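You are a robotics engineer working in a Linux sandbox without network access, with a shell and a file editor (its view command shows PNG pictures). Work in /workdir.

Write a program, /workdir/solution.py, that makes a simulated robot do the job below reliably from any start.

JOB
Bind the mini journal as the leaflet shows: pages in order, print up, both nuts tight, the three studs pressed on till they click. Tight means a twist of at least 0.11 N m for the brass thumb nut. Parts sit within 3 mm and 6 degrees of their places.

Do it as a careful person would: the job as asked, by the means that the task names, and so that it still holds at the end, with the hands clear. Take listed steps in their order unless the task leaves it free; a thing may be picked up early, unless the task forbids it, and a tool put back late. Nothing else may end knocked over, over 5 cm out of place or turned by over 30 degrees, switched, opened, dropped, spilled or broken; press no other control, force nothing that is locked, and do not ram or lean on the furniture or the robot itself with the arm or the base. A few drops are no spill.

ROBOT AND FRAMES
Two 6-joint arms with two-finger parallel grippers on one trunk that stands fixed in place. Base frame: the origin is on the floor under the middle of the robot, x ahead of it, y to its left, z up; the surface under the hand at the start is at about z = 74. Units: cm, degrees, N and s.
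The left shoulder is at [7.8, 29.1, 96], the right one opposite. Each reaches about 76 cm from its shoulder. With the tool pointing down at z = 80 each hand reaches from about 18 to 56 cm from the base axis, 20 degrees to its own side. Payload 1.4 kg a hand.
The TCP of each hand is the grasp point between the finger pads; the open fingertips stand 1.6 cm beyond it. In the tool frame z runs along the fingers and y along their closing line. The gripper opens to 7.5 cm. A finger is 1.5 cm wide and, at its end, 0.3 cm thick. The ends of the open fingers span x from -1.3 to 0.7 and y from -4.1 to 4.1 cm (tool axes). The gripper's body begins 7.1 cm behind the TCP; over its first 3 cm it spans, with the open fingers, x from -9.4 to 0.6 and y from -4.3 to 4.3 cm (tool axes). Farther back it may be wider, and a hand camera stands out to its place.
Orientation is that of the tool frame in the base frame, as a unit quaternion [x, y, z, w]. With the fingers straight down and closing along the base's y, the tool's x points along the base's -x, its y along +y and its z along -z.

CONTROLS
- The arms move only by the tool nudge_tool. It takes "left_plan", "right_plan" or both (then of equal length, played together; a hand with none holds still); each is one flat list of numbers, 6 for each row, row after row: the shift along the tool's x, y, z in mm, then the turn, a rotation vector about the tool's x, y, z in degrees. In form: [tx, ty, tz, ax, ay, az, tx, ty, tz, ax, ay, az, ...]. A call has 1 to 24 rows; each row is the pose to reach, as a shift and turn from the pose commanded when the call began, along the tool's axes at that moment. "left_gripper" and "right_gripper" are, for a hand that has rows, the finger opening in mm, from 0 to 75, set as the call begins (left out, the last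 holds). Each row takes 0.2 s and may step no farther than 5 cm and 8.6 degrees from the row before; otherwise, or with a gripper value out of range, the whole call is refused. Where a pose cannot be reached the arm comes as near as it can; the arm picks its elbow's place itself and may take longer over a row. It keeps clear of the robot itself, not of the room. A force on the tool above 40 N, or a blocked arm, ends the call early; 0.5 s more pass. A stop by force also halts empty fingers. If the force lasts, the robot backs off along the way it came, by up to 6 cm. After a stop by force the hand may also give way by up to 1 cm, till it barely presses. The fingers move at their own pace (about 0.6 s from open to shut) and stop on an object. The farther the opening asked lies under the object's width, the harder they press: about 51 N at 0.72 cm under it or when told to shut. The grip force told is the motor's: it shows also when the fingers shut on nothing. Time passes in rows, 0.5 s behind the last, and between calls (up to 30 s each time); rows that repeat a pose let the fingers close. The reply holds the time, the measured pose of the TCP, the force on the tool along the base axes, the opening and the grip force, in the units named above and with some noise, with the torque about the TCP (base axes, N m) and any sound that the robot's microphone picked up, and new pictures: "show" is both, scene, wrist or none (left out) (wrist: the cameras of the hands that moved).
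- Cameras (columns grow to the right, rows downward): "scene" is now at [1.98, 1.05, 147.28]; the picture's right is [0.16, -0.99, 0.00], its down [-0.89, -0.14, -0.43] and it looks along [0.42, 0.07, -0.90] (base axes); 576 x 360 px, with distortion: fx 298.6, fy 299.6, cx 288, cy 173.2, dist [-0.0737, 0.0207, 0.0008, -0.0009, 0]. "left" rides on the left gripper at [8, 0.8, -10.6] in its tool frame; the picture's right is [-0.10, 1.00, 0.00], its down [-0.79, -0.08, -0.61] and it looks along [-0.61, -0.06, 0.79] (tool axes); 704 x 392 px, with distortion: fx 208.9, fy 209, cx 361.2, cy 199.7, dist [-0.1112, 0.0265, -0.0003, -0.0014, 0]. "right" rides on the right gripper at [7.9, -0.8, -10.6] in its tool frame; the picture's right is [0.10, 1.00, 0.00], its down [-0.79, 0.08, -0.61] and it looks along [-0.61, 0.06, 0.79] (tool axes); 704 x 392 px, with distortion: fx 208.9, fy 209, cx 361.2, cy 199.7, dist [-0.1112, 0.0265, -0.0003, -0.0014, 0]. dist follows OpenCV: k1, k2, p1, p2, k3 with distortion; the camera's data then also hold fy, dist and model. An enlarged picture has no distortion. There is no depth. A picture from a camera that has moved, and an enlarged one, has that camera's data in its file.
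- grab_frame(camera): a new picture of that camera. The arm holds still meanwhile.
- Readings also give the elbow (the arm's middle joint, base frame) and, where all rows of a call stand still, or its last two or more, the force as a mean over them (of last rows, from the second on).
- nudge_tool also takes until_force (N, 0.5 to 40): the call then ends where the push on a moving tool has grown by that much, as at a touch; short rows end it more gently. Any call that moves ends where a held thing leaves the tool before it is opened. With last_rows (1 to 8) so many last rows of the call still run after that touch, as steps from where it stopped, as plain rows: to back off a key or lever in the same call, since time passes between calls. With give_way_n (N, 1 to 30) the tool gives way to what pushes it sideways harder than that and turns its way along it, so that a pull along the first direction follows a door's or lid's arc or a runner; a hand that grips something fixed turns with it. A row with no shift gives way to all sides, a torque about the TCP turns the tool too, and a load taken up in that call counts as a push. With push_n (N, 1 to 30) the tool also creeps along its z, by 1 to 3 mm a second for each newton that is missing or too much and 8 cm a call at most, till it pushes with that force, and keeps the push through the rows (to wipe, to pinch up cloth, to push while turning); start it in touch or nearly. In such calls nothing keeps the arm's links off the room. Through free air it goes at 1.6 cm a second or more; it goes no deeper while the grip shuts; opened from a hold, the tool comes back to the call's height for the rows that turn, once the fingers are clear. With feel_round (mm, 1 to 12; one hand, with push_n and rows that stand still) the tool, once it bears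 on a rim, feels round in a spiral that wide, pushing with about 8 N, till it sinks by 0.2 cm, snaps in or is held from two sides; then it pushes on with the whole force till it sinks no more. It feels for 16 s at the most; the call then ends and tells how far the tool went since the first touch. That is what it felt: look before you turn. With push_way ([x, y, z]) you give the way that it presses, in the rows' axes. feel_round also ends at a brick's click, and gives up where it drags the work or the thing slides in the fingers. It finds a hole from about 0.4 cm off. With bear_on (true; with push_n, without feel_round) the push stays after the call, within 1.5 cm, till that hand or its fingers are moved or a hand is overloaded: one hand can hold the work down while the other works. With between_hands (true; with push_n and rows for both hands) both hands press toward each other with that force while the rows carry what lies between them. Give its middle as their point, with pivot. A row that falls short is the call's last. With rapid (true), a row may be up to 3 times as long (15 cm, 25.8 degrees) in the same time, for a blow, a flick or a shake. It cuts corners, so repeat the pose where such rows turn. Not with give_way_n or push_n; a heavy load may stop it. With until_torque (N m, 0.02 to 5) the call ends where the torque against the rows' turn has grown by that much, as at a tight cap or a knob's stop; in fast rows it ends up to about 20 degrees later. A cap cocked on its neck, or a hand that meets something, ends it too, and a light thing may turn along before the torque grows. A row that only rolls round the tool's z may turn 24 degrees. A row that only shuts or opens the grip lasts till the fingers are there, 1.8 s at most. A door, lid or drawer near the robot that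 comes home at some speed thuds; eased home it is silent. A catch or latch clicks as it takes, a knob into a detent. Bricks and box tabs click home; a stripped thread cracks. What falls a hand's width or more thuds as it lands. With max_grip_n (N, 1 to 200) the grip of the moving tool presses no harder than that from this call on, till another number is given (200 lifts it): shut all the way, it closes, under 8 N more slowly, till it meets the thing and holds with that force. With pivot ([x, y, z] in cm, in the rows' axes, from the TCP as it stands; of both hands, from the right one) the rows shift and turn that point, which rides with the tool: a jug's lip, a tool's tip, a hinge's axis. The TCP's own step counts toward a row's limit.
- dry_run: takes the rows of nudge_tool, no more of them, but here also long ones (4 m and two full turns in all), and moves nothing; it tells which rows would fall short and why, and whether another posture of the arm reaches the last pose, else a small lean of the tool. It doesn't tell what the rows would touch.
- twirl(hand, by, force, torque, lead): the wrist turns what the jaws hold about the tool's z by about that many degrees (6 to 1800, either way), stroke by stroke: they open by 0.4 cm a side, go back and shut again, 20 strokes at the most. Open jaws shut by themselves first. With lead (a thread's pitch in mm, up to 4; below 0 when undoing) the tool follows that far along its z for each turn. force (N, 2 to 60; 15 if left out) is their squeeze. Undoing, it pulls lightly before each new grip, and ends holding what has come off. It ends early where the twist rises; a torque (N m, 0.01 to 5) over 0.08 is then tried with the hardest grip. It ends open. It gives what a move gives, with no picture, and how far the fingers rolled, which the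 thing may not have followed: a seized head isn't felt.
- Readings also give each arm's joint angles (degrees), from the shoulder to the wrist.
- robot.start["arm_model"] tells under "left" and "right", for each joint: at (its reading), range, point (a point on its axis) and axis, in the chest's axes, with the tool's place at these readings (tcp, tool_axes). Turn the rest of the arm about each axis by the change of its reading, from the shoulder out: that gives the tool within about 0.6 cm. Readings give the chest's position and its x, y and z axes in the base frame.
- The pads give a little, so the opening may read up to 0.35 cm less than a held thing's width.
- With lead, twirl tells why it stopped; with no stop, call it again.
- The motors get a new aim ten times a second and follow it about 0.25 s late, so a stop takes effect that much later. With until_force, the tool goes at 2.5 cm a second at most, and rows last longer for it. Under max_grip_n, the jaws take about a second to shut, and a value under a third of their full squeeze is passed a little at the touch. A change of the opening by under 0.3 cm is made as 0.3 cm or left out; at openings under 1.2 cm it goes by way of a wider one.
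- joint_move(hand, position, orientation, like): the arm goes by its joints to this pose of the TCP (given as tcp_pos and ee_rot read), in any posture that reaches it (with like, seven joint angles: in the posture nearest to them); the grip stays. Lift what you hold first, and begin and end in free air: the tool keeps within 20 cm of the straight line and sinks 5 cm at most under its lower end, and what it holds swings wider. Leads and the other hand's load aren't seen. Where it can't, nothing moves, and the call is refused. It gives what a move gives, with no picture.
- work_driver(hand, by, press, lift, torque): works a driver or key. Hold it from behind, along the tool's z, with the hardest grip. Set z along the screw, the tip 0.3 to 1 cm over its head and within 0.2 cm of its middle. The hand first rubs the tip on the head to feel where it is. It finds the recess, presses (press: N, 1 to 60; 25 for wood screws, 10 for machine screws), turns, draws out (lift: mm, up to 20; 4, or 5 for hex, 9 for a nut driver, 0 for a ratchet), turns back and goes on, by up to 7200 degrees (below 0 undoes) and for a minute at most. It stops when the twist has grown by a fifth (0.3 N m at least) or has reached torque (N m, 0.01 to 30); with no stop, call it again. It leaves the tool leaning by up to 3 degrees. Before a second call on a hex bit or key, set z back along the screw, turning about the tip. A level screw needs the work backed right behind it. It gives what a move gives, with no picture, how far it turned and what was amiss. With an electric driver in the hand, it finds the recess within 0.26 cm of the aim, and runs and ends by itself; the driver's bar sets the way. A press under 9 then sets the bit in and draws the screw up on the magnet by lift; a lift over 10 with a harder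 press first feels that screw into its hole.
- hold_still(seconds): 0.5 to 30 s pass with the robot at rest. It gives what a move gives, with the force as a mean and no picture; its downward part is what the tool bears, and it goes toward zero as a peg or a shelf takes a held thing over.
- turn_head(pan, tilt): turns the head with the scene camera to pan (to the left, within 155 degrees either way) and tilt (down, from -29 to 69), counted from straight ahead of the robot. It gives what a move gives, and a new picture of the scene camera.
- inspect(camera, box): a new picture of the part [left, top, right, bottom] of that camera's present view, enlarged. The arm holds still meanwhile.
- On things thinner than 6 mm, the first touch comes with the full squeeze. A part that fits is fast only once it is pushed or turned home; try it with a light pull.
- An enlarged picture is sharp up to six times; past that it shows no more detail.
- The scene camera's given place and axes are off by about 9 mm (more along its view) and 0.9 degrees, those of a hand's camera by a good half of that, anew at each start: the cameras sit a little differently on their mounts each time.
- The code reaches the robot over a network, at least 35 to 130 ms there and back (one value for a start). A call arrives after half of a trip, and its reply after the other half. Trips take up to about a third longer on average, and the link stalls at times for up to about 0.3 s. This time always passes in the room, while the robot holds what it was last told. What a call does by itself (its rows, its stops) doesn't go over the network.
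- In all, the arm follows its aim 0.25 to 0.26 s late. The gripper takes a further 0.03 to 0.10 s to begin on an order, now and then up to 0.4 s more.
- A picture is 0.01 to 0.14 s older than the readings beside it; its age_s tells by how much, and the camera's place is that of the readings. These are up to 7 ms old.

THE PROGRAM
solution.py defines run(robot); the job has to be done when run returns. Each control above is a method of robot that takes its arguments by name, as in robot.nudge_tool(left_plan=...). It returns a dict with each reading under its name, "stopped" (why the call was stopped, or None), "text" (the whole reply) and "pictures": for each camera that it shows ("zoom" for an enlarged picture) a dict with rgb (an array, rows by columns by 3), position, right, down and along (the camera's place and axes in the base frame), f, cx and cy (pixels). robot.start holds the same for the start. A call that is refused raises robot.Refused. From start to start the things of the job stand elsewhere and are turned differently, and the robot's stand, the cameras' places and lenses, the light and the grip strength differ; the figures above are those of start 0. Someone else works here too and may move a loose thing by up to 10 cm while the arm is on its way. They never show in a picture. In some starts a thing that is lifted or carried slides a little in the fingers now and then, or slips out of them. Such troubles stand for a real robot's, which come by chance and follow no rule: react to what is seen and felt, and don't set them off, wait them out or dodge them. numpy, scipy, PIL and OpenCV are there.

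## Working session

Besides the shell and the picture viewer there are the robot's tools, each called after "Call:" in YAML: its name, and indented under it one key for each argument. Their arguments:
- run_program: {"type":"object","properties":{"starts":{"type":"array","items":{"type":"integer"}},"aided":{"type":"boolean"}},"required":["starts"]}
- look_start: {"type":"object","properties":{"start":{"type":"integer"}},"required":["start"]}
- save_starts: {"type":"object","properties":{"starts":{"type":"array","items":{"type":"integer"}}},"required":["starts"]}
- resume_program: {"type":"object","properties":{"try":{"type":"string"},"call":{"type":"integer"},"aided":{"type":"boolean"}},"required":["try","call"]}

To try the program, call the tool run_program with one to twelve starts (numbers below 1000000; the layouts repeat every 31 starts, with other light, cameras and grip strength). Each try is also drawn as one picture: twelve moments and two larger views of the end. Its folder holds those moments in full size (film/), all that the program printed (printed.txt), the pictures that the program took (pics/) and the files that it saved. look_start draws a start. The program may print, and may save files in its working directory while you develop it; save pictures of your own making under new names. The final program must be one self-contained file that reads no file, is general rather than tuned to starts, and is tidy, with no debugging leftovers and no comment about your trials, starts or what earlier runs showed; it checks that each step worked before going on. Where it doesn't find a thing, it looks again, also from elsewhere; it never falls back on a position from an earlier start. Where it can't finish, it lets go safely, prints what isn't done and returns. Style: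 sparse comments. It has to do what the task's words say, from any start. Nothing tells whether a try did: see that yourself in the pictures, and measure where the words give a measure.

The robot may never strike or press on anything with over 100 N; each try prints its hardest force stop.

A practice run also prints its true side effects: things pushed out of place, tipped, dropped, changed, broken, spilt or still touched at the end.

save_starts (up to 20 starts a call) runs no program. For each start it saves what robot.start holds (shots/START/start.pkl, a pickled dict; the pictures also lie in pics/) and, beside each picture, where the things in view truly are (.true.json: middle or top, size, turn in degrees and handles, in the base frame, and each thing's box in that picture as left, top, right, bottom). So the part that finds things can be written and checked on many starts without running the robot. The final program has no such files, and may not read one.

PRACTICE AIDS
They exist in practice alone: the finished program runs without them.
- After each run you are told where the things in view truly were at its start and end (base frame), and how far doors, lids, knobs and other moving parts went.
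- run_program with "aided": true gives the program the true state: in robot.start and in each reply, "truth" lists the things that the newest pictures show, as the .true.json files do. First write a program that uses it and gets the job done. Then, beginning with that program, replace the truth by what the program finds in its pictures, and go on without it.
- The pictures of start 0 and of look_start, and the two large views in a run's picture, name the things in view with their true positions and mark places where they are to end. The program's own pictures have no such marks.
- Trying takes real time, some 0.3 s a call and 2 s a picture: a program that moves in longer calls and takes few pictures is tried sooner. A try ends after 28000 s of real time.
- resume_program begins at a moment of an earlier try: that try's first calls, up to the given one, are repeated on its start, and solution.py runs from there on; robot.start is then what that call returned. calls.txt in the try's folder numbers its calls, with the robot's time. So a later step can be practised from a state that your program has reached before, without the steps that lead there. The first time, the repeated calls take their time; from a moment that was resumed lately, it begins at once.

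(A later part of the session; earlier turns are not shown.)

```bash
cd /workdir && cat src/d_things.py src/f_search.py src/g_room.py
```

```text
def tones(rgb, grey):
    return np.log((rgb + 8) / (grey + 8))


def circle(radius, z, count=40):
    a = np.arange(count) * 2 * np.pi / count
    return np.c_[radius * np.cos(a), radius * np.sin(a), np.full(count, z)]


def edges_near(view, uv, out, span, like=None):
    """The edges within span pixels of uv along out, where like falls if it is given, and their weights."""
    k = np.arange(-2 * span - 6, 2 * span + 7) / 2
    beside = np.array([[-1.3], [0], [1.3]]) * (out[:, ::-1] * [1, -1])[:, None, None]
    profile = view.sample(uv[:, None, None] + k[:, None, None] * out[:, None, None] + beside).mean(2)
    rise = norm(profile[:, 8:-4] - profile[:, 4:-8], axis=2) / view.grey.mean()
    score = np.sqrt(rise) * np.exp(-0.5 * (k[6:-6] / span) ** 2)
    if like is None:
        score *= 0.5 * (rise > 0.06)
    else:
        likes = like(profile)
        score *= likes[:, :-12] * (1.02 - likes[:, 12:])
    score = score[:, 1:-1] * (rise[:, 1:-1] >= rise[:, :-2]) * (rise[:, 1:-1] > rise[:, 2:])
    rows, i = np.arange(len(uv)), score.argmax(1)
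    before, peak, after = rise[rows, i], rise[rows, i + 1], rise[rows, i + 2]
    offset = k[i + 7] + 0.25 * (before - after) / np.minimum(before - 2 * peak + after, -1e-9)
    weight = np.minimum(score[rows, i] / 0.25, 1) * (score[rows, i] > 0.04) * view.inside(uv, span + 4)
    return uv + (offset * (weight > 0))[:, None] * out, weight


class Thing:
    """Something whose pose T is fitted to its edges in pictures.

    Its marks are, for each piece of edge: its point, how that may swell, the number of its edge,
    the way out of it in the picture, and the pixel and weight of the edge found there.
    """

    T = None

    def fit(self, views, prior, sigma, start=None):
        """The pose, and for each of its edges the share that the pictures bear out."""
        T = prior if start is None else start
        for reach, noise in ((0.33, 2.5), (0.18, 1.1), (0.11, 0.6), (0.09, 0.5)):
            spans = [int(np.clip(reach * view.f[0] / norm(T[:3, 3] - view.T[:3, 3]), 3, 25)) for view in views]
            marks = [self.marks(view, T, span, reach < 0.15) for view, span in zip(views, spans)]
            edge, weight = (np.concatenate([m[i] for m in marks]) for i in (2, 5))

            def misses(step):
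                pose = moved(T, step[:6])
                return np.concatenate([((view.project(carry(pose, points + swell @ step[6:])) - found) * out).sum(1)
                                       for view, (points, swell, _, out, found, _) in zip(views, marks)])

            def errors(step):
                e = misses(step) / noise
                return np.r_[0.7 * weight * np.sign(e) * np.sqrt(np.log1p(e * e)),
                             gap(moved(T, step[:6]), prior) / sigma, step[6:]]

            step = least_squares(errors, np.zeros(8), method="lm", max_nfev=120).x
            good = (np.abs(misses(step)) < 1.4) & (weight > 0)
            T = moved(T, step[:6])
        return T, np.bincount(edge, good, 6) / np.maximum(np.bincount(edge, minlength=6), 1)


class Sheet(Thing):
    """A page, the cover or the strip. Its frame lies in the middle of its top, y toward the spine."""

    def __init__(self, name, width, length, colour, thickness=0.16, margin=0.9):
        self.name, self.width, self.length, self.thickness = name, width, length, thickness
        self.colour = np.array(colour)
        self.holes = np.array([[x, width / 2 - margin, 0] for x in (-POST_X, POST_X)])
        self.shell = np.array([[x * length / 2, y * width / 2, 0] for x in (-1, 1) for y in (-1, 1)])
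        xs = np.linspace(0.4 - length / 2, length / 2 - 0.4, 30)
        ys = np.linspace(0.35 - width / 2, width / 2 - 0.35, int(3 * width) + 2)
        edges = [(np.array([[x, s * width / 2, 0] for x in xs]), np.tile([0, s, 0], (len(xs), 1))) for s in (-1, 1)]
        edges += [(np.array([[s * length / 2, y, 0] for y in ys]), np.tile([s, 0, 0], (len(ys), 1))) for s in (-1, 1)]
        edges += [(hole + circle(0.3, 0, 16), -circle(1, 0, 16)) for hole in self.holes]
        self.points, self.normals = (np.vstack(a) for a in zip(*edges))
        self.edge = np.concatenate([[i] * len(e[0]) for i, e in enumerate(edges)])
        self.swell = self.normals[:, :, None] * np.c_[0.012 * (self.edge < 4), 0.03 * (self.edge >= 4)][:, None]
        self.face = np.array([[x, y, 0] for x in 0.9 * xs for y in np.linspace(-0.3, 0.3, 5) * width])

    def like(self, tone, colour=None):
        """How well tones match its colour, from 0 to 1, with allowance for shade."""
        colour = self.colour if colour is None else colour
        light = tone.mean(-1) - colour.mean()
        hue = norm(tone - colour - light[..., None], axis=-1) / (0.05 + 0.25 * norm(colour - colour.mean()))
        return np.exp(-0.5 * hue ** 2 - 0.5 * (light / np.where(light < 0, 0.55, 0.25)) ** 2)

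    def marks(self, view, T, span, fine):
        seen = np.median(tones(view.sample(view.project(carry(T, self.face))), view.grey), 0)
        colour = seen if self.like(seen) > 0.3 else self.colour
        points, normals = carry(T, self.points), self.normals @ T[:3, :3].T
        uv = view.project(points)
        out = unit(view.project(points + 0.02 * np.cross(T[:3, 2], normals)) - uv)[:, ::-1] * [1, -1]
        out *= np.sign((out * (view.project(points + 0.02 * normals) - uv)).sum(1, keepdims=True))
        found = edges_near(view, uv, out, span, lambda rgb: self.like(tones(rgb, view.grey), colour))
        return self.points, self.swell, self.edge, out, *found

    def search(self, view, T, spread):
        """Tries poses scattered about T for the one whose outline best frames the sheet's colour."""
        like = cv2.GaussianBlur(self.like(tones(view.rgb, view.grey)).astype(np.float32), (0, 0), 1.5)
        random, mean, spread = np.random.default_rng(0), np.zeros(6), np.array(spread, float)
        for reach in (0.7, 0.55, 0.4, 0.3, 0.2, 0.14):
            steps = mean + spread * random.standard_normal((600, 6))
            depth = np.where(self.edge < 4, reach, min(reach, 0.25))[:, None]
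            local = np.vstack([self.points - depth * self.normals, self.points + depth * self.normals]) @ T[:3, :3].T
            points = np.einsum("nij,kj->nki", turn(steps[:, 3:]), local) + T[:3, 3] + steps[:, None, :3]
            inner, outer = np.split(view.sample(view.project(points), like), 2, axis=1)
            best = steps[np.argsort((outer - inner).mean(1))[:25]]
            mean, spread = best.mean(0), 0.15 * spread + best.std(0)
        return moved(T, best[0])

    @staticmethod
    def sureness(shares):
        return (shares[0] + shares[1] + np.sort(shares[2:])[-2:].sum()) / 4


class Round(Thing):
    """A nut, stud, post or peg. Its frame lies in its middle, z along its axis toward its top.

    shape lists the rings (radius, z) that make its outline, lines the rings that show on its ends.
    """

    def __init__(self, name, hue, shape, lines=()):
        self.name, self.hue, self.lines = name, np.array(hue) - 1 / 3, lines
        self.shell = np.vstack([circle(*ring) for ring in shape])
        self.radius, self.height = self.shell[:, 0].max(), np.ptp(self.shell[:, 2])
        self.width = 2 * self.radius
        self.waist = np.linspace(*[z for radius, z in shape if radius == self.radius], 9)[:, None] * UP

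    def like(self, rgb, grey):
        """How well pixels match its hue, from 0 to 1, whatever their brightness."""
        c = rgb / grey
        c = (c - c.mean(-1, keepdims=True)) / (c.sum(-1, keepdims=True) + 0.15)
        share = c @ self.hue / (self.hue @ self.hue)
        off = norm(c - share[..., None] * self.hue, axis=-1) / norm(self.hue) / np.maximum(share, 0.3)
        return np.clip(share / 0.35 - 0.9, 0, 1) * np.exp(-(off / 0.36) ** 4)

    def outline(self, view, T, count=60):
        uv = view.project(carry(T, self.shell))
        hull = cv2.convexHull(uv.astype(np.float32), returnPoints=False)[:, 0]
        hull = np.r_[hull, hull[0]]
        sides = np.diff(uv[hull], axis=0)
        run = np.r_[0, np.cumsum(norm(sides, axis=1))]
        at = (np.arange(count) + 0.5) / count * run[-1]
        points = np.stack([np.interp(at, run, c) for c in self.shell[hull].T], 1)
        return points, unit(sides[np.searchsorted(run, at) - 1][:, ::-1] * [1, -1])

    def marks(self, view, T, span, fine):
        points, out = self.outline(view, T)
        found = edges_near(view, view.project(carry(T, points)), out, span, lambda rgb: self.like(rgb, view.grey))
        marks, eye = [(points, np.zeros(len(out), int), out, *found)], unit(carry(inv(T), view.T[:3, 3]))
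        for i, (radius, z) in enumerate(self.lines, 1):
            if fine and eye[2] * np.sign(z) > 0.25:
                points = circle(radius, z, int(16 + 20 * radius))
                uv = view.project(carry(T, points))
                out = unit((np.roll(uv, 1, 0) - np.roll(uv, -1, 0))[:, ::-1] * [1, -1])
                marks.append((points, np.full(len(out), i), out, *edges_near(view, uv, out, max(span // 2, 2))))
        points, *rest = (np.concatenate(a) for a in zip(*marks))
        return points, points[:, :, None] * [0.03, 0], *rest

    @staticmethod
    def sureness(shares):
        return shares[0]


BRASS = (0.52, 0.37, 0.11)
POST = Round("post", BRASS, [(0.25, -0.5), (0.25, 0.35), (0.15, 0.5)], [(0.15, 0.5)])
PEG = Round("peg", BRASS, [(0.22, -0.18), (0.22, 0.09), (0.15, 0.18)], [(0.15, 0.18)])


def binding_order():
    """As the leaflet shows; the colours are logarithms against the mat's grey."""
    return [Sheet("red page", 5.6, 11.0, (0.57, -0.30, -0.45)),
            Sheet("yellow page", 5.45, 10.44, (0.72, 0.59, -0.28)),
            Sheet("blue page", 5.6, 11.0, (-0.18, 0.15, 0.53)),
            Sheet("brown page", 5.53, 10.63, (0.32, -0.01, -0.42), thickness=0.3),
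            Sheet("pink page", 5.6, 11.0, (0.72, 0.35, 0.43)),
            Sheet("green page", 5.4, 10.2, (0.01, 0.38, -0.17)),
            Sheet("orange page", 5.56, 10.83, (0.69, 0.23, -0.53)),
            Sheet("purple page", 5.46, 10.45, (0.24, -0.12, 0.32)),
            Sheet("teal page", 5.6, 11.0, (-0.47, 0.21, 0.24)),
            Sheet("cover", 5.75, 11.15, (0.73, 0.69, 0.57), thickness=0.24, margin=0.97),
            Sheet("spine strip", 1.8, 11.2, (-0.38, -0.56, -0.66))]


def nuts():
    shape, lines = [(0.68, -0.7), (0.89, -0.2), (0.89, 0.7)], [(0.89, 0.7), (0.26, 0.7), (0.68, -0.7), (0.26, -0.7)]
    return [Round(f"{place} nut", BRASS, shape, lines) for place in ("near", "far")]


def studs():
    """From the near peg to the far one, as the leaflet shows."""
    kinds = [("blue stud", 0.75, (0.22, 0.28, 0.5)), ("green stud", 0.85, (0.21, 0.49, 0.3)), ("red stud", 0.95, (0.61, 0.22, 0.17))]
    return [Round(name, hue, [(r - 0.05, -0.45), (r, -0.4), (r, 0.33), (r - 0.12, 0.45)], [(r - 0.22, 0.45), (0.26, -0.45)])
            for name, r, hue in kinds]


BENCH = np.array([[-20.0, -46.0], [22.0, 46.0]])


def lattice(low, high, step):
    xs, ys = (np.arange(a, b + step / 2, step) for a, b in zip(low, high))
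    return xs, ys, np.stack(np.meshgrid(xs, ys, indexing="ij"), -1)


def find_mat(view):
    """The world frame in the base frame: a grey mat on a lighter table, the dark jig and its light board in the middle."""
    spots = lattice(-MAT_HALF - 3, MAT_HALF + 3, 0.5)[2]
    mat = within(spots, MAT_HALF - 0.5) & ~within(spots, JIG_HALF + [3, 1])
    regions = [~within(spots, MAT_HALF + 1), mat, mat & within(spots, [15, 9]),
               within(spots, JIG_HALF) & ~within(spots, [9, 3.6]), within(spots, [5, 2.5])]
    xs, ys, _ = lattice([5, -75], [90, 75], 0.5)
    best, world = 0.01, None
    for yaw in range(-12, 13, 2):
        R = frame([0, 0, 0], turn([0, 0, yaw]))
        view.T = inv(R) @ view.told
        plan = view.plan(MAT_Z + 1, xs, ys) + 1
        light, tinted = plan.mean(-1), plan.min(-1) < 0.7 * plan.max(-1)
        for grey in np.geomspace(50, 160, 8):
            same = (np.abs(np.log(light / grey)) < 0.22) & ~tinted
            kinds = [light > 1.25 * grey, same, same, light < 0.8 * grey, light > 1.15 * grey]
            score = np.prod([0.05 + cv2.matchTemplate(kind.astype(np.float32), (region / region.sum()).astype(np.float32), cv2.TM_CCORR)
                             for kind, region in zip(kinds, regions)], axis=0)
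            i, j = np.unravel_index(score.argmax(), score.shape)
            if score[i, j] > best:
                best, world = score[i, j], R @ frame([xs[i] - spots[0, 0, 0], ys[j] - spots[0, 0, 1], 0])
    if world is None:
        raise Trouble("the mat doesn't show")
    return world


def spot_sheet(sheet, views):
    """The place, clear of the jig, where the sheet's colour best fills its outline, or None."""
    xs, ys, spots = lattice(*BENCH, 0.25)
    near = lattice([-7, -7], [7, 7], 0.25)[2]
    half, best, pose = sheet.shell[-1, :2], 0.22, None
    for view in views:
        like = sheet.like(tones(view.plan(RAIL_Z, xs, ys), view.grey)).astype(np.float32)
        like[within(spots, JIG_HALF + [1.5, 0.5])] = 0
        for yaw in range(-90, 90, 6):
            local = near @ turn([0, 0, yaw])[:2, :2]
            inside, around = within(local, half - 0.1), within(local, half + 1.2) & ~within(local, half + 0.3)
            score = cv2.filter2D(like, -1, inside / inside.sum() - around / around.sum(), borderType=cv2.BORDER_CONSTANT)
            i, j = np.unravel_index(score.argmax(), score.shape)
            if score[i, j] > best:
                best, pose = score[i, j], frame([xs[i], ys[j], RAIL_Z + sheet.thickness], turn([0, 0, yaw]))
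    return pose


def spot_round(part, views):
    """Places where a blob has the part's colour and about its size, the likeliest first."""
    found = []
    for view in views:
        mask = (cv2.GaussianBlur(part.like(view.rgb, view.grey).astype(np.float32), (0, 0), 1.0) > 0.5).astype(np.uint8)
        _, _, stats, middles = cv2.connectedComponentsWithStats(mask)
        for (_, _, width, height, area), middle in zip(stats[1:], middles[1:]):
            place = view.on_level(middle, MAT_Z + part.height / 2)
            if not within(place, MAT_HALF):
                place = view.on_level(middle, TABLE_Z + part.height / 2)
            hull = cv2.convexHull(view.project(part.shell + place).astype(np.float32))
            size = area / max(cv2.contourArea(hull), 1)
            spread = max(width, height) / max(np.ptp(hull, axis=0).max(), 1)
            on_bench = (place[:2] > BENCH[0]).all() and (place[:2] < BENCH[1]).all()
            if on_bench and 0.3 < size < 1.6 and spread < 1.4 and view.inside(middle):
                found.append((abs(np.log(size)) + abs(np.log(spread)), place))
    return [place for _, place in sorted(found, key=lambda f: f[0])]


def ground(points, margin=0.12):
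    """The height of the fixed things under points: table, mat, rails, jig and the leaflet behind them."""
    points = np.asarray(points)
    x, y = points[..., 0], points[..., 1]
    rail = (np.abs(np.abs(np.abs(x) - 7.5) - 2.7) < 0.3 + margin) & (np.abs(y) > 9.9 - margin)
    rail &= (y < 36 + margin) & (y > np.where(x < 0, -26.9, -34.4) - margin)
    kinds = [(x > 25 + (points[..., 2] - TABLE_Z) / 5) & (np.abs(y) < 25), within(points, np.array([6.3, 3.5]) + margin),
             within(points, JIG_HALF + margin), rail, within(points, MAT_HALF + margin)]
    return np.select(kinds, [105, 80.1, 75.9, RAIL_Z, MAT_Z], TABLE_Z)


def finger_points(opening):
    rise, across, side, out = np.array(list(itertools.product((0, 0.6, 1.3, 2.5), np.linspace(0, 1, 5), (-1, 1), (0, 1)))).T
    return np.c_[PAD - across * (2 * PAD + rise), side * (opening / 2 + out * (0.35 + 0.22 * rise)), REACH - rise]


def body_points(hand):
    body = list(itertools.product((-9.4, -6, -3, 0.6), np.linspace(-4.5, 4.5, 7), (-7.1, -10.1)))
    return np.vstack([body, hand.mount[:3, 3] + list(itertools.product((-1.4, 1.4), repeat=3))])


def headroom(points, others=()):
    """How far the lowest of the points stays above the fixed things and the other small parts."""
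    z = ground(points)
    for part in others:
        near = norm(points[:, :2] - part.T[:2, 3], axis=1) < part.radius + 0.2
        z = np.where(near, np.maximum(z, carry(part.T, part.shell)[:, 2].max()), z)
    return (points[:, 2] - z).min()


def crossing_lift(points, floor):
    """How far points have to be raised to pass over floor, and higher over the jig."""
    away = norm(np.maximum(np.abs(points[:, :2]) - [8.5, 6.0], 0), axis=1)
    return max((np.maximum(floor, POST_Z + 2.2 - away) - points[:, 2]).max(), 0)


def pinch(lean, yaw, low, shift=0.0):
    """The tool's pose about a point: the fingers' ends shift beyond it, their lowest corner low above it."""
    R = tool([0, 0, 0], lean, yaw)
    place = turn([0, 0, yaw]) @ [shift, 0, low + PAD * abs(np.sin(np.radians(lean)))]
    return frame(place - carry(R, [0, 0, REACH]), R[:3, :3])


def on_pads(points):
    """The share of points, in the tool's frame, that lie well within the finger pads."""
    x, rise = points[:, 0], REACH - points[:, 2]
    return np.clip(np.min([PAD - x, rise, (x + PAD + rise) * 0.7], axis=0) / 0.2, 0, 1).mean()
```

```bash
cd /workdir && cat e3.py && echo ------- && cat e5.py
```

```text
SLOT={'red':(-7.5,23),'yellow':(7.5,-14),'blue':(7.5,32),'brown':(-7.5,-23),'pink':(7.5,14),'green':(-7.5,32),'orange':(-7.5,-14),'purple':(7.5,23),'teal':(-7.5,14),'cover':(7.5,-23),'spine':(7.5,-31.5)}
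REACH = 1.76


def lowest(T):
    return carry(T, [[0.6, 0, REACH], [-0.6, 0, REACH]])[:, 2].min()


def sheet_grip(sheet, lean, offset, depth):
    G = tool([0, 0, 0], lean)
    corner = carry(G, [0.6 if lean > 0 else -0.6, 0, REACH])
    return frame([offset - carry(G, [0, 0, REACH])[0], 0, -sheet.thickness - depth - corner[2]], G[:3, :3])


def see(h, sheet, T, sigma):
    v = h.look(carry(inv(h.pose) @ T, sheet.corners * 1.25))
    return v


def main(robot):
    L, R = Hand(robot, "left"), Hand(robot, "right")
    t = [x for x in robot.start["truth"] if x["name"] == "teal page"][0]["centre"]
    o = np.array([t[0] + 7.5, t[1] - 14, 0])
    for h, s in ((L, 1), (R, -1)):
        h.world = frame(-o)
        h.park = h.world @ tool([28, 36 * s, 100])
        h.sync(tool([28, 36 * s, 100]))
    for h, s in ((L, 1), (R, -1)):
        tips = [[0.6, y, TIP] for y in (-4.8, 4.8)]
        views = [h.picture(tips, 100)]
        h.go(tool([-10, 14 * s, 92], 15))
        views.append(h.picture(tips, 100))
        h.fingertips(views)
        h.go(tool([-9, 6 * s, 86]))
        h.look()
        h.go(h.park)
    level, last = BOARD_Z, None
    for sheet in binding_order():
        sheet.T = frame([*SLOT[sheet.name.split()[0]], RAIL_Z + sheet.thickness])
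        seat = sheet.seat(level + sheet.thickness)
        options = []
        for lean, off, i in itertools.product(range(0, 45, 5), (0, -1.5), (0, 1)):
            h, G = (L, R)[i], sheet_grip(sheet, lean, off, 0.3)
            qs = [h.solve(T, margin=4, bend=25) for T in (raised(seat @ G, 5), raised(sheet.T @ G, 8), sheet.T @ G)]
            if all(q is not None for q in qs) and (sheet.T[1, 3] + o[1]) * (1 - 2 * i) > -18:
                options.append((lean / 10 - 0.5 * off + max(0, 65 - qs[0][2]) / 8, lean, off, i))
        _, lean, off, i = min(options)
        h, G = (L, R)[i], sheet_grip(sheet, lean, off, 0.3)
        say("==", sheet.name, h.side, lean, off)
        if last is not None and last is not h:
            last.go(raised(last.pose, 5), last.park)
        last = h
        h.go(raised(sheet.T @ G, 8))
        say('sync', h.sync())
        h.go(raised(sheet.T @ G, 2.5), opening=sheet.width + 1.9)
        frame_points = lambda T: carry(inv(h.pose) @ T, sheet.corners * 1.2)
        v = h.look(frame_points(sheet.T))
        sheet.T = sheet.fit(v, sheet.T, [0.5, 0.5, 0.02, 0.1, 0.1, 3])
        h.go(sheet.T @ G, pace=1.5)
        h.look(frame_points(sheet.T))
        e = gap(sheet.T @ G, h.pose)
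        ok = h.settle(sheet.T @ G, np.diag(1 / np.array([0.5, 0.25, 0.12, 1.2, 2, 1.5])))
        w = h.grip(0, 12)
        v = h.look(frame_points(sheet.T))
        T = sheet.fit(v, sheet.T, [0.3, 0.3, 0.05, 0.5, 0.5, 2])
        hold = inv(h.pose) @ T
        say("pick", e, ok, w, gap(T, sheet.T), "depth", T[2, 3] - sheet.thickness - lowest(h.pose), sheet.shares)
        hover = sheet.seat(POST_Z + 0.25 + sheet.thickness)
        here = h.pose
        h.go(raised(here, hover[2, 3] + 1.5 - T[2, 3]), raised(hover, 1.5) @ inv(hold))
        entry = sheet.seat(POST_Z - 0.1 + sheet.thickness)
        for k in range(8):
            v = h.look(frame_points(h.pose @ hold))
            T = sheet.fit(v, h.pose @ hold, [0.1, 0.1, 0.1, 1, 1, 1])
            hold = inv(h.pose) @ T
            way = h.dip_way()[0]
            goal = moved(entry @ inv(hold), -0.55 * way)
            G = gauge(carry(entry, sheet.holes), [0.08, 0.08, 0.22], goal[:3, 3])
            M = np.vstack([G @ (np.eye(6) + np.outer(way, np.eye(6)[2])), [0, 0, 3, 0, 0, 0], [0, 0, 0, 0.3, 0, 0]])
            say("hover", M @ gap(goal, h.pose), h.q[2], v.support)
            if k == 0:
                h.go(goal, pace=0.7)
            elif norm(M @ gap(goal, h.pose)) < 1.2:
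                break
            else:
                h.settle(goal, M, 4)
        h.dip(min(T[2, 3] - sheet.thickness - POST_Z + 0.5, lowest(h.pose) - level - 0.15))
        v = h.look(frame_points(h.pose @ hold))
        T = sheet.fit(v, h.pose @ hold, [0.1, 0.1, 0.2, 1, 3, 1])
        say("dip", (carry(T, sheet.holes) - carry(entry, sheet.holes)).ravel(), "slip", gap(T, h.pose @ hold), h.reply[h.side + "_contact_force"])
        goal = moved(h.pose, np.r_[(carry(seat, sheet.holes) - carry(T, sheet.holes)).mean(0)[:2], level + 0.15 - lowest(h.pose), 0, 0, 0])
        h.go(goal, pace=0.5, learn=False)
        v = h.look(frame_points(h.pose @ hold))
        T = sheet.fit(v, h.pose @ hold, [0.1, 0.1, 0.2, 1, 3, 1])
        if T is None:
            say("lost", sheet.shares)
            return
        say("down", (carry(T, sheet.holes) - carry(seat, sheet.holes)).ravel(), "slip", gap(T, h.pose @ hold), "tip", lowest(h.pose) - level, h.reply[h.side + "_contact_force"])
        h.grip(sheet.width + 0.9)
        h.go(raised(h.pose, 4))
        v = h.look(frame_points(seat))
        T = sheet.fit(v, seat, [0.1, 0.1, 0.2, 2, 2, 1])
        say(h.lag[:, :4].ravel(), "laid", None if T is None else gap(T, seat), sheet.shares)
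        if T is None or abs(T[2, 3] - seat[2, 3]) > 0.3:
            return
        level = T[2, 3]
    last.go(raised(last.pose, 5), last.park)
-------
SLOT={'red':(-7.5,23),'yellow':(7.5,-14),'blue':(7.5,32),'brown':(-7.5,-23),'pink':(7.5,14),'green':(-7.5,32),'orange':(-7.5,-14),'purple':(7.5,23),'teal':(-7.5,14),'cover':(7.5,-23),'spine':(7.5,-31.5)}
REACH = 1.76


def lowest(T):
    return carry(T, [[0.6, 0, REACH], [-0.6, 0, REACH]])[:, 2].min()


def sheet_grip(sheet, lean, offset, depth):
    G = tool([0, 0, 0], lean)
    corner = carry(G, [0.6 if lean > 0 else -0.6, 0, REACH])
    return frame([offset - carry(G, [0, 0, REACH])[0], 0, -sheet.thickness - depth - corner[2]], G[:3, :3])



def pick(h, sheet, G):
    frame_points = lambda T: carry(inv(h.pose) @ T, sheet.corners * 1.2)
    h.go(raised(sheet.T @ G, 8))
    say('sync', h.sync())
    h.go(raised(sheet.T @ G, 2.5), opening=sheet.width + 1.9)
    v = h.look(frame_points(sheet.T))
    sheet.T = sheet.fit(v, sheet.T, [0.5, 0.5, 0.02, 0.1, 0.1, 3])
    h.go(sheet.T @ G, pace=1.5)
    h.look(frame_points(sheet.T))
    e = gap(sheet.T @ G, h.pose)
    ok = h.settle(sheet.T @ G, np.diag(1 / np.array([0.5, 0.25, 0.12, 1.2, 2, 1.5])))
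    w = h.grip(0, 12)
    v = h.look(frame_points(sheet.T))
    T = sheet.fit(v, sheet.T, [0.3, 0.3, 0.05, 0.5, 0.5, 2])
    say("pick", e, ok, w, gap(T, sheet.T), "depth", T[2, 3] - sheet.thickness - lowest(h.pose), sheet.shares)
    return inv(h.pose) @ T


def again(robot, state):
    L, R, o = state
    sheet = binding_order()[-1]
    sheet.T = frame([*SLOT[sheet.name.split()[0]], RAIL_Z + sheet.thickness])
    h = R
    hold = pick(h, sheet, sheet_grip(sheet, 15, 0, 0.3))
    sheet.T = frame([-7.5, -12, RAIL_Z + sheet.thickness])
    h.go(raised(h.pose, 4), raised(sheet.T, 4) @ inv(hold), raised(sheet.T, 1) @ inv(hold))
    h.look()
    h.go(raised(sheet.T, 0.1) @ inv(hold), pace=0.5)
    h.grip(3.5)
    h.go(raised(h.pose, 6), h.park)
    h = L
    hold = pick(h, sheet, sheet_grip(sheet, 0, 0, 0.3))
    frame_points = lambda T: carry(inv(h.pose) @ T, sheet.corners * 1.2)
    level = 79.9
    seat = sheet.seat(level + sheet.thickness)
    hover = sheet.seat(POST_Z + 0.25 + sheet.thickness)
    here = h.pose
    h.go(raised(here, hover[2, 3] + 1.5 - sheet.T[2, 3]), raised(hover, 1.5) @ inv(hold))
    entry = sheet.seat(POST_Z - 0.1 + sheet.thickness)
    for k in range(8):
        v = h.look(frame_points(h.pose @ hold))
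        T = sheet.fit(v, h.pose @ hold, [0.1, 0.1, 0.1, 1, 1, 1])
        say("slip", gap(T, h.pose @ hold))
        hold = inv(h.pose) @ T
        way = h.dip_way()[0]
        goal = moved(entry @ inv(hold), -0.55 * way)
        G = gauge(carry(entry, sheet.holes), [0.08, 0.08, 0.22], goal[:3, 3])
        M = np.vstack([G @ (np.eye(6) + np.outer(way, np.eye(6)[2])), [0, 0, 3, 0, 0, 0], [0, 0, 0, 0.3, 0, 0]])
        say("hover", M @ gap(goal, h.pose), h.q[2], v.support)
        if k == 0:
            h.go(goal, pace=0.7)
        elif norm(M @ gap(goal, h.pose)) < 1.2:
            break
        else:
            h.settle(goal, M, 4)
    h.dip(min(T[2, 3] - sheet.thickness - POST_Z + 0.5, lowest(h.pose) - level - 0.15))
    v = h.look(frame_points(h.pose @ hold))
    T = sheet.fit(v, h.pose @ hold, [0.1, 0.1, 0.2, 1, 3, 1])
    say("dip", (carry(T, sheet.holes) - carry(entry, sheet.holes)).ravel(), "slip", gap(T, h.pose @ hold), h.reply[h.side + "_contact_force"])
    goal = moved(h.pose, np.r_[(carry(seat, sheet.holes) - carry(T, sheet.holes)).mean(0)[:2], level + 0.15 - lowest(h.pose), 0, 0, 0])
    h.go(goal, pace=0.5, learn=False)
    v = h.look(frame_points(h.pose @ hold))
    h.grip(sheet.width + 0.9)
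    h.go(raised(h.pose, 4))
    v = h.look(frame_points(seat))
    T = sheet.fit(v, seat, [0.1, 0.1, 0.2, 2, 2, 1])
    say("laid", None if T is None else gap(T, seat), sheet.shares, robot.truth("strip"))
    h.grip(5)
    for x, lean in ((0, 0), (-3.6, 0), (3.6, 0), (0, 25)):
        h.go(tool([x, 0.5, 84], lean))
        h.look(carry(inv(h.pose) @ seat, sheet.corners * 1.2))
        h.picture(carry(inv(h.pose), [[x, 0.5, 80]]), 130)
    for p, lean in (([30.1, 14.9, 75.3], 0), ([32.9, 3.7, 75.3], 0), ([54.7, 7.5, 75.6], 15), ([58.7, 1.0, 74.8], 35)):
        p = p - o
        up = tool(p * [1, 1, 0] + [0, 0, 87], lean)
        h.go(raised(h.pose, 87 - h.pose[2, 3]), up, tool(p + [0, 0, 3], lean))
        v = h.look(carry(inv(h.pose), [p]))
        h.picture(carry(inv(h.pose), [p]), 120)
        say(v.support, robot.truth("nut"), robot.truth("stud"))
    h.go(raised(h.pose, 88 - h.pose[2, 3]))
    mark((L, R, o))
```

```bash
cd /workdir && cat e6.py && echo ------- && cat e7.py && echo ------ && cat dbg.py && echo ----- && cat tl.py && cat last.sh mont.py
```

```text
REACH = 1.76


def pinch(lean, yaw, low):
    """Tool pose about a part's middle, the fingers' lowest corner at low."""
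    G = tool([0, 0, 0], lean, yaw)
    end = carry(G, [0, 0, REACH])
    return frame([-end[0], -end[1], low - carry(G, [[0.6, 0, REACH], [-0.6, 0, REACH]])[:, 2].min()], G[:3, :3])


def see(h, part, T, sigma):
    p = carry(inv(h.pose), [T[:3, 3]])
    v = h.look(p)
    z = h.picture(p, 120)
    z.grey = v.grey
    return part.fit([z], T, np.array(sigma))


def brief(h):
    r = h.reply
    extra = [l for l in r["text"].split("\n") if not l.startswith(("left_", "right_", "chest", "head", "time", "left joints", "right joints"))]
    return r[h.side + "_contact_force"], r[h.side + "_moment"], r[h.side + "_grip_width"], r[h.side + "_finger_force"], extra


def take(h, part, p, lean, yaw, low, force):
    G = pinch(lean, yaw, low)
    T = frame(p)
    h.go(raised(T @ G, 10))
    h.sync()
    h.go(raised(T @ G, 2.5), opening=3.6)
    T, s = see(h, part, T, [0.3, 0.3, 0.02, 0.1, 0.1, 0.1])
    T = frame(T[:3, 3])
    h.go(T @ G, pace=1.0)
    see(h, part, T, [0.3, 0.3, 0.02, 0.1, 0.1, 0.1])
    ok = h.settle(T @ G, np.diag(1 / np.array([0.15, 0.12, 0.12, 1.5, 1.5, 4])))
    w = h.grip(0, force)
    T2, s = see(h, part, T, [0.3, 0.3, 0.05, 2, 2, 0.1])
    say("pick", ok, w, gap(T2, T), s)
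    return inv(h.pose) @ frame(T2[:3, 3])


def hover(h, part, hold, goal):
    h.go(raised(h.pose, goal[2, 3] + 2.5 - (h.pose @ hold)[2, 3]), raised(goal, 1.5) @ inv(hold))
    for k in range(6):
        T, s = see(h, part, h.pose @ hold, [0.1, 0.1, 0.1, 2, 2, 0.1])
        say("hover", gap(T, goal), "slip", gap(T, h.pose @ hold), s, h.q[2])
        hold = inv(h.pose) @ T
        M = np.vstack([gauge(carry(goal, [0, 0, -part.height / 2]), [0.07, 0.07, 0.15], (goal @ inv(hold))[:3, 3]), np.diag([0, 0, 0, 1 / 1.5, 1 / 1.5, 0.1])[3:]])
        if k == 0:
            h.go(goal @ inv(hold), pace=0.7)
        elif norm(M @ gap(goal @ inv(hold), h.pose)) < 1.2:
            break
        else:
            h.settle(goal @ inv(hold), M, 4)
    return hold


def again(robot, state):
    L, R, o = state
    h, part = L, nut()
    hold = take(h, part, [12.2, -0.97, 75.6], 20, 0, -0.15, 20)
    goal = frame([-3.54, 1.92, POST_Z + 0.2 + 0.7])
    hold = hover(h, part, hold, goal)
    mark((L, R, o, hold))
    down = (h.aim[:3, :3].T @ -UP).tolist()
    h.send([h.aim] * 6, push_n=6, push_way=down)
    say("push", brief(h))
    T, s = see(h, part, h.pose @ hold, [0.1, 0.1, 0.2, 4, 4, 0.1])
    say("at", gap(T, goal), "slip", gap(T, h.pose @ hold), s, robot.truth("nut"))
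    h.send([h.aim] * 6, push_n=8, push_way=down, feel_round=3)
    say("feel", brief(h))
    T, s = see(h, part, h.pose @ hold, [0.1, 0.1, 0.2, 4, 4, 0.1])
    say("at", gap(T, goal), "slip", gap(T, h.pose @ hold), s, robot.truth("nut"))
    pivot = (h.aim @ hold)[:3, 3]
    h.send([frame(pivot) @ frame([0, 0, 0], turn([0, 0, -a])) @ frame(-pivot) @ h.aim for a in range(6, 61, 6)], push_n=5, push_way=down)
    say("turn", brief(h))
    T, s = see(h, part, h.pose @ hold, [0.1, 0.1, 0.2, 4, 4, 0.1])
    say("at", gap(T, goal), "slip", gap(T, h.pose @ hold), s, robot.truth("nut"))
    h.grip(2.8)
    h.go(raised(h.pose, 3))
    T, s = see(h, part, T, [0.2, 0.2, 0.2, 4, 4, 0.1])
    say("let go", gap(T, goal), s, robot.truth("nut"))
    mark((L, R, o, T))
-------
REACH = 1.76


def pinch(lean, yaw, low):
    """Tool pose about a part's middle, the fingers' lowest corner at low."""
    G = tool([0, 0, 0], lean, yaw)
    end = carry(G, [0, 0, REACH])
    return frame([-end[0], -end[1], low - carry(G, [[0.6, 0, REACH], [-0.6, 0, REACH]])[:, 2].min()], G[:3, :3])


def see(h, part, T, sigma):
    p = carry(inv(h.pose), [T[:3, 3]])
    v = h.look(p)
    z = h.picture(p, 120)
    z.grey = v.grey
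    return part.fit([z], T, np.array(sigma))


def brief(h):
    r = h.reply
    extra = [l for l in r["text"].split("\n") if not l.startswith(("left_", "right_", "chest", "head", "time", "left joints", "right joints"))]
    return r[h.side + "_contact_force"], r[h.side + "_moment"], r[h.side + "_grip_width"], r[h.side + "_finger_force"], extra


def take(h, part, p, lean, yaw, low, force):
    G = pinch(lean, yaw, low)
    T = frame(p)
    h.go(raised(T @ G, 10))
    h.sync()
    h.go(raised(T @ G, 2.5), opening=3.6)
    T, s = see(h, part, T, [0.3, 0.3, 0.02, 0.1, 0.1, 0.1])
    T = frame(T[:3, 3])
    h.go(T @ G, pace=1.0)
    see(h, part, T, [0.3, 0.3, 0.02, 0.1, 0.1, 0.1])
    ok = h.settle(T @ G, np.diag(1 / np.array([0.15, 0.12, 0.12, 1.5, 1.5, 4])))
    w = h.grip(0, force)
    T2, s = see(h, part, T, [0.3, 0.3, 0.05, 2, 2, 0.1])
    say("pick", ok, w, gap(T2, T), s)
    return inv(h.pose) @ frame(T2[:3, 3])


def hover(h, part, hold, goal):
    h.go(raised(h.pose, goal[2, 3] + 2.5 - (h.pose @ hold)[2, 3]), raised(goal, 1.5) @ inv(hold))
    for k in range(6):
        T, s = see(h, part, h.pose @ hold, [0.1, 0.1, 0.1, 2, 2, 0.1])
        say("hover", gap(T, goal), "slip", gap(T, h.pose @ hold), s, h.q[2])
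        hold = inv(h.pose) @ T
        M = np.vstack([gauge(carry(goal, [0, 0, -part.height / 2]), [0.07, 0.07, 0.15], (goal @ inv(hold))[:3, 3]), np.diag([0, 0, 0, 1 / 1.5, 1 / 1.5, 0.1])[3:]])
        if k == 0:
            h.go(goal @ inv(hold), pace=0.7)
        elif norm(M @ gap(goal @ inv(hold), h.pose)) < 1.2:
            break
        else:
            h.settle(goal @ inv(hold), M, 4)
    return hold


STIFFNESS = np.array([1.4, 1.4, 1.4, 0.17, 0.17, 0.17])


def again(robot, state):
    L, R, o, T = state
    h = L
    h.go(raised(h.pose, 3))
    for part, p, x, lean, yaw in ((stud('green', .85, (.21, .49, .30)), [-9.66, -4.76, 75.35], 0, 5, -50), (stud('red', .95, (.61, .22, .17)), [-12.43, 6.42, 75.35], 3.6, 14, -30)):
        hold = take(h, part, p, lean, yaw, -0.25, 200)
        h.go(raised(h.pose, 85 - h.pose[2, 3]))
        goal = frame([x, -1, 80.3 + 0.45])
        h.go(raised(goal, 3) @ inv(hold))
        P, s = see(h, peg(), frame([x, -1, 80.1]), [0.15, 0.15, 0.02, 0.1, 0.1, 0.1])
        say("peg", P[:3, 3], s)
        goal = frame([*P[:2, 3], 80.3 + 0.45])
        way = h.dip_way()[0]
        hold = hover(h, part, hold, frame(goal[:3, 3] - 0.3 * way[:3] + 0.1 * way[:3] * [1, 1, 0]))
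        mark((L, R, o, hold))
        def report(label):
            say(label, brief(h))
            T, s = see(h, part, h.pose @ hold, [0.05, 0.05, 0.05, 4, 4, 0.1])
            say("   at", gap(T, goal), "slip", gap(T, h.pose @ hold), s, robot.truth(part.name + " cover"))
        h.dip(0.5)
        report("dip")
        q0 = h.q
        J = h.true_at(h.q)[1]
        lever = (h.pose @ hold)[:3, 3] - h.pose[:3, 3]
        per_newton = (np.degrees(J[:3].T @ -UP) + J[3:].T @ np.cross(lever, -UP)) / 100 / STIFFNESS
        say("per newton", per_newton)
        for F in (4, 8, 12, 16, 20, 24, 28):
            h.send([h.chain(q0 + h.lag.mean(0) + per_newton * f)[0] for f in (F - 2, F, F, F)], give_way_n=30)
            report(F)
            if "click" in h.reply["text"]:
                break
        h.send([h.chain(h.q + h.lag.mean(0) + per_newton * f)[0] for f in (F * 0.6, F * 0.3, 0, 0)], give_way_n=30)
        report("eased")
        h.grip(2.8)
        h.go(raised(h.pose, 3))
        h.look()
        say(robot.truth(part.name + " cover"))
    mark((L, R, o, T))
------


import base64, io, pickle, sys, traceback, zlib

RESUME = None


def freeze(obj, robot):
    class P(pickle.Pickler):
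        def persistent_id(self, o):
            if o is robot:
                return "robot"
            if isinstance(o, type) and globals().get(o.__name__) is o and o.__name__ not in ("Rotation",):
                return "class " + o.__name__
            if isinstance(o, np.ndarray) and o.size > 60000:
                return "big"
    f = io.BytesIO()
    P(f).dump(obj)
    return zlib.compress(f.getvalue())


def thaw(data, robot):
    class U(pickle.Unpickler):
        def persistent_load(self, k):
            return robot if k == "robot" else None if k == "big" else globals()[k[6:]]
    return U(io.BytesIO(zlib.decompress(data))).load()


class Spy:
    def __init__(self, robot, first=0):
        self.robot, self.start, self.Refused = robot, robot.start, robot.Refused
        self.log = [("start", {}, self.lean(robot.start))]
        self.out = open("dbg.txt", "w")
        self.t, self.first = 0, first

    def lean(self, r):
        return {a: ({c: {x: y for x, y in p.items() if x != "rgb"} for c, p in b.items()} if a == "pictures" else b) for a, b in r.items()}

    def __getattr__(self, name):
        def call(**k):
            try:
                r = getattr(self.robot, name)(**k)
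            except self.Refused as e:
                self.log.append((name, k, {"refused": str(e)}))
                self.say("REFUSED", name, str(e)[:200])
                raise
            self.t = r.get("time_s", self.t)
            self.log.append((name, k, self.lean(r)))
            return r
        return call

    def say(self, *a):
        with np.printoptions(precision=2, suppress=True, linewidth=200):
            print(f"[{self.first + len(self.log) - 1} {self.t:.0f}]", *[round(float(x), 2) if isinstance(x, (float, np.floating)) else x for x in a], file=self.out, flush=True)

    def mark(self, obj):
        n = self.first + len(self.log) - 1
        open(f"ck_{n}.bin", "wb").write(freeze(obj, self))
        self.say("CHECKPOINT", n)

    def truth(self, name):
        for _, _, r in self.log[::-1]:
            t = r.get("truth")
            t = t["things"] if isinstance(t, dict) else t or []
            t = [x for x in t if name in x["name"]]
            if t:
                return [(x["centre"], x["yaw"], x["tilt"]) for x in t]


def run(robot):
    global say, mark
    spy = Spy(robot, RESUME[0] if RESUME else 0)
    say, mark = spy.say, spy.mark
    try:
        if RESUME:
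            again(spy, thaw(base64.b64decode(RESUME[1]), spy))
        else:
            main(spy)
    except Exception:
        say(traceback.format_exc())
        print("EXC", traceback.format_exc().splitlines()[-1])
    finally:
        pickle.dump(spy.log, open("log.pkl", "wb"))
-----
import glob,json,pickle,time,sys
from PIL import Image
for f in sorted(glob.glob('/workdir/src/[a-y]_*.py')): exec(compile(open(f).read(),f,'exec'))
np.set_printoptions(linewidth=200,suppress=True,precision=2)
def loadpic(f):
    p=json.load(open(f+'.json')); p['rgb']=np.array(Image.open(f+'.png').convert('RGB')); return p
def rundir(n): return sorted(glob.glob('/workdir/runs/*'))[-1] if n=='last' else glob.glob(f'/workdir/runs/{int(n):03d}_*')[0]
def show(ims,cols=2,name='m'):
    ims=[np.clip(i,0,255).astype(np.uint8) for i in ims]
    h=max(i.shape[0] for i in ims);w=max(i.shape[1] for i in ims)
    W=np.zeros((h*((len(ims)+cols-1)//cols),w*cols,3),np.uint8)
    for k,i in enumerate(ims): W[k//cols*h:k//cols*h+i.shape[0],k%cols*w:k%cols*w+i.shape[1]]=i if i.ndim==3 else i[...,None]
    Image.fromarray(W).save(f'/workdir/pics/{name}.png')
class Done(BaseException): pass
class Replay:
    class Refused(Exception): pass
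    def __init__(self,n,stop=None):
        d=rundir(n); self.d=d; self.log=pickle.load(open(d+'/log.pkl','rb')); self.i=0; self.stop=stop
        self.files=sorted(glob.glob(d+'/pics/*.png'),key=lambda f:(int(f.split('/')[-1].split('_')[0]),f))
        self.at={}; k=0
        for i,(name,_,r) in enumerate(self.log):
            n=len(r.get('pictures',{})); self.at[i]={f.split('_')[-1][:-4]:f for f in self.files[k:k+n]}; k+=n
        self.start=self.reply(0)
    def reply(self,i):
        r=dict(self.log[i][2])
        if 'pictures' in r: r['pictures']={c:dict(p,rgb=np.array(Image.open(self.at[i][c]).convert('RGB'))) for c,p in r['pictures'].items()}
        return r
    def say(self,*a): print(f'[{self.i}]',*[round(float(x),2) if isinstance(x,(float,np.floating)) else x for x in a])
    def truth(self,name):
        for _,_,r in self.log[self.i::-1]:
            t=r.get('truth'); t=t['things'] if isinstance(t,dict) else t or []
            t=[x for x in t if name in x['name']]
            if t: return [(x['centre'],x['yaw'],x['tilt']) for x in t]
    def __getattr__(self,name):
        def call(**k):
            self.i+=1
            if self.i>=len(self.log) or (self.stop and self.i>self.stop): raise Done('end')
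            if self.log[self.i][0]!=name: raise Done(f'diverged at {self.i}: {name} vs {self.log[self.i][0]}')
            return self.reply(self.i)
        return call
def draw_sheet(v,s,T,im=None):
    im=np.ascontiguousarray(v.rgb.copy()) if im is None else im
    m,w,g=s.debug
    for p,a,b in zip(m,w,g):
        if a>0 and v.inside(p): cv2.circle(im,(int(p[0]*16),int(p[1]*16)),20,(0,255,0) if b else (255,0,255),-1,cv2.LINE_AA,4)
    return im
SLOT={'red':(-7.5,23),'yellow':(7.5,-14),'blue':(7.5,32),'brown':(-7.5,-23),'pink':(7.5,14),'green':(-7.5,32),'orange':(-7.5,-14),'purple':(7.5,23),'teal':(-7.5,14),'cover':(7.5,-23),'spine':(7.5,-31.5)}
exec(compile(open('/workdir/dbg.py').read(),'dbg.py','exec'))
def ck(n,call,robot=None): return thaw(open(rundir(n)+f'/ck_{call}.bin','rb').read(),robot)
def asview(d):
    v=View.__new__(View); v.__dict__.update(d); return v
def crop(v,T,r,size=300,draw=None):
    c=v.project(T[:3,3]); R=r*v.f[0]/norm(T[:3,3]-v.T[:3,3]); s=size/2/R
    M=np.array([[s,0,size/2-s*c[0]],[0,s,size/2-s*c[1]]]); im=cv2.warpAffine(v.rgb,M,(size,size),flags=cv2.INTER_CUBIC)
    for pts,col in draw or []:
        for p in pts@M[:,:2].T+M[:,2]:
            if np.abs(p).max()<2000: cv2.circle(im,(int(p[0]*16),int(p[1]*16)),14,col,-1,cv2.LINE_AA,4)
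    return im
def draw_round(v,r,T,size=300,zoom=1.7):
    f=r.marks(v,T,0.08)
    return crop(v,T,zoom*max(r.radius,r.height/2),size,[(v.project(carry(T,a[0])),(0,255,255)) for a in f]+[(a[2][a[3]>0],(255,0,255)) for a in f])
#!/bin/bash
d=$(ls -d /workdir/runs/* | tail -1); cat $d/dbg.txt | cut -c1-${1:-260}; ls $d/pics | grep png | sed 's/_.*//' | sed -n '1p;$p' | tr '\n' ' '; echo $d
import sys
from PIL import Image
import glob
def mont(files,out,cols=2,scale=1.0):
    ims=[Image.open(f).convert('RGB') for f in files]
    if scale!=1: ims=[i.resize((int(i.width*scale),int(i.height*scale)),Image.LANCZOS) for i in ims]
    w=max(i.width for i in ims);h=max(i.height for i in ims)
    W=Image.new('RGB',(w*cols,h*((len(ims)+cols-1)//cols)))
    for k,i in enumerate(ims): W.paste(i,((k%cols)*w,(k//cols)*h))
    W.save(out)
if __name__=='__main__':
    d=sys.argv[1]
    if d=='last': d=sorted(glob.glob('runs/*'))[-1]
    else: d=glob.glob(f'runs/{int(d):03d}_*')[0]
    cols=2;scale=1.0;fs=[]
    for a in sys.argv[2:]:
        if a.startswith('c'): cols=int(a[1:])
        elif a.startswith('s'): scale=float(a[1:])
        else: fs+=sorted(glob.glob(f'{d}/pics/{int(a):03d}_*.png'))
    mont(fs,'pics/m.png',cols,scale)
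```

View /workdir/start0/pics/000_scene.png

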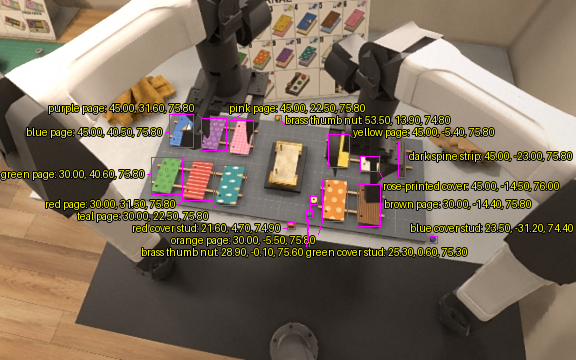

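```bash
cd /workdir && ls runs/032_start17 runs/030_start17 && for r in 030 032; do echo "== $r"; f=$(ls runs/${r}_start17/*.py 2>/dev/null | head -1); [ -n "$f" ] && awk '/^def again/,/^import base64/' $f | head -70; done; ls old old/src_v1
```

```text
runs/030_start17:
calls.txt
ck_404.bin
ck_440.bin
ck_477.bin
ck_514.bin
dbg.txt
film
film.png
log.pkl
pics
printed.txt
solution.py

runs/032_start17:
calls.txt
ck_619.bin
dbg.txt
film
film.png
log.pkl
pics
printed.txt
solution.py
== 030
def again(robot, state):
    L, R, o, T = state
    h, part = L, nut()
    T = frame([-3.6, 1.9, 81.3])
    b = h.bearing(T[:3, 3])
    h.go(raised(T @ pinch(14, b + 60, -0.1), 2))
    h.sync()
    for k in range(12):
        G = pinch(14, b + 60, -0.1)
        h.go(T @ G, pace=0.7)
        T, s = see(h, part, T, [0.2, 0.2, 0.1, 1, 1, 0.1])
        T = frame(T[:3, 3])
        h.settle(T @ G, np.diag(1 / np.array([0.1, 0.1, 0.15, 1.5, 1.5, 4])))
        say("nut", T[:3, 3], s, robot.truth("nut")[-1], robot.truth("back board"))
        h.grip(0, 12)
        start, m = h.pose, []
        for a0 in (0, 60):
            h.go(*[T @ frame([0, 0, -0.25], turn([0, 0, -a])) @ inv(T) @ start for a in range(a0 + 5, a0 + 61, 5)], learn=False)
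            m += [h.reply["left_moment"][2], h.reply["left_contact_force"], brief(h)[-1]]
        T2, s = see(h, part, T, [0.2, 0.2, 0.1, 1, 1, 0.1])
        say("    turned", m, gap(T2, T)[:3], s, robot.truth("nut")[-1])
        h.grip(3.0)
        h.go(*[T @ pinch(14, b + a, 0.1) for a in range(-55, 56, 5)], learn=False)
        if k % 3 == 2:
            mark((L, R, o, T))


import base64, io, pickle, sys, traceback, zlib
== 032
def again(robot, state):
    L, R, o, T = state
    h, part = L, nut()
    T = frame([-3.6, 1.9, 80.9])
    b = h.bearing(T[:3, 3])
    def stiff():
        q = h.solve(h.world @ h.aim, h.q)
        e, h.error, r, h.rest = h.error, h.error * 0, h.rest, h.rest * 0
        q = h.solve(h.world @ h.aim, h.q)
        h.error, h.rest = e, r
        J = h.chain(h.q)[1]
        tau = np.degrees(J[:3].T @ h.reply["left_contact_force"]) / 100 + J[3:].T @ h.reply["left_moment"]
        return q - h.q, tau
    for k, force in enumerate([30, 30, 45, 200, 200]):
        G = pinch(14, b + 60, -0.1)
        h.go(T @ G, pace=0.7)
        h.look()
        h.settle(T @ G, np.diag(1 / np.array([0.1, 0.1, 0.15, 1.5, 1.5, 4])))
        h.grip(0, force)
        start, m = h.pose, []
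        if k < 2:
            try:
                h.go(*[T @ frame([0, 0, -0.3], turn([0, 0, -a])) @ inv(T) @ start for a in range(5, 111, 5)], learn=False, until_torque=0.1)
            except Trouble as e:
                say(e)
            h.picture()
            say(force, angles(h.pose[:3, :3] @ start[:3, :3].T), brief(h), robot.truth("nut")[-1], robot.truth("back board"))
        else:
            for a in range(8, 65, 8):
                h.go(T @ frame([0, 0, -0.3 - 0.2 * (k - 2)], turn([0, 0, -a])) @ inv(T) @ start, learn=False)
                h.picture()
                say(force, a, brief(h), robot.truth("nut")[-1], robot.truth("back board")[0][1:], *stiff())
        h.grip(3.0)
        h.go(raised(h.pose, 1.5))
        h.sync()
        a0 = int(angles(h.pose[:3, :3] @ start[:3, :3].T)[2]) + 60
        h.go(*[T @ pinch(14, b + a, 1.1) for a in range(a0, 61, 5)], learn=False)
        if k == 2:
            mark((L, R, o, T))


import base64, io, pickle, sys, traceback, zlib
old:
src_v1

old/src_v1:
a_base.py
b_view.py
c_hand.py
d_sheets.py
e_rounds.py
f_search.py
```

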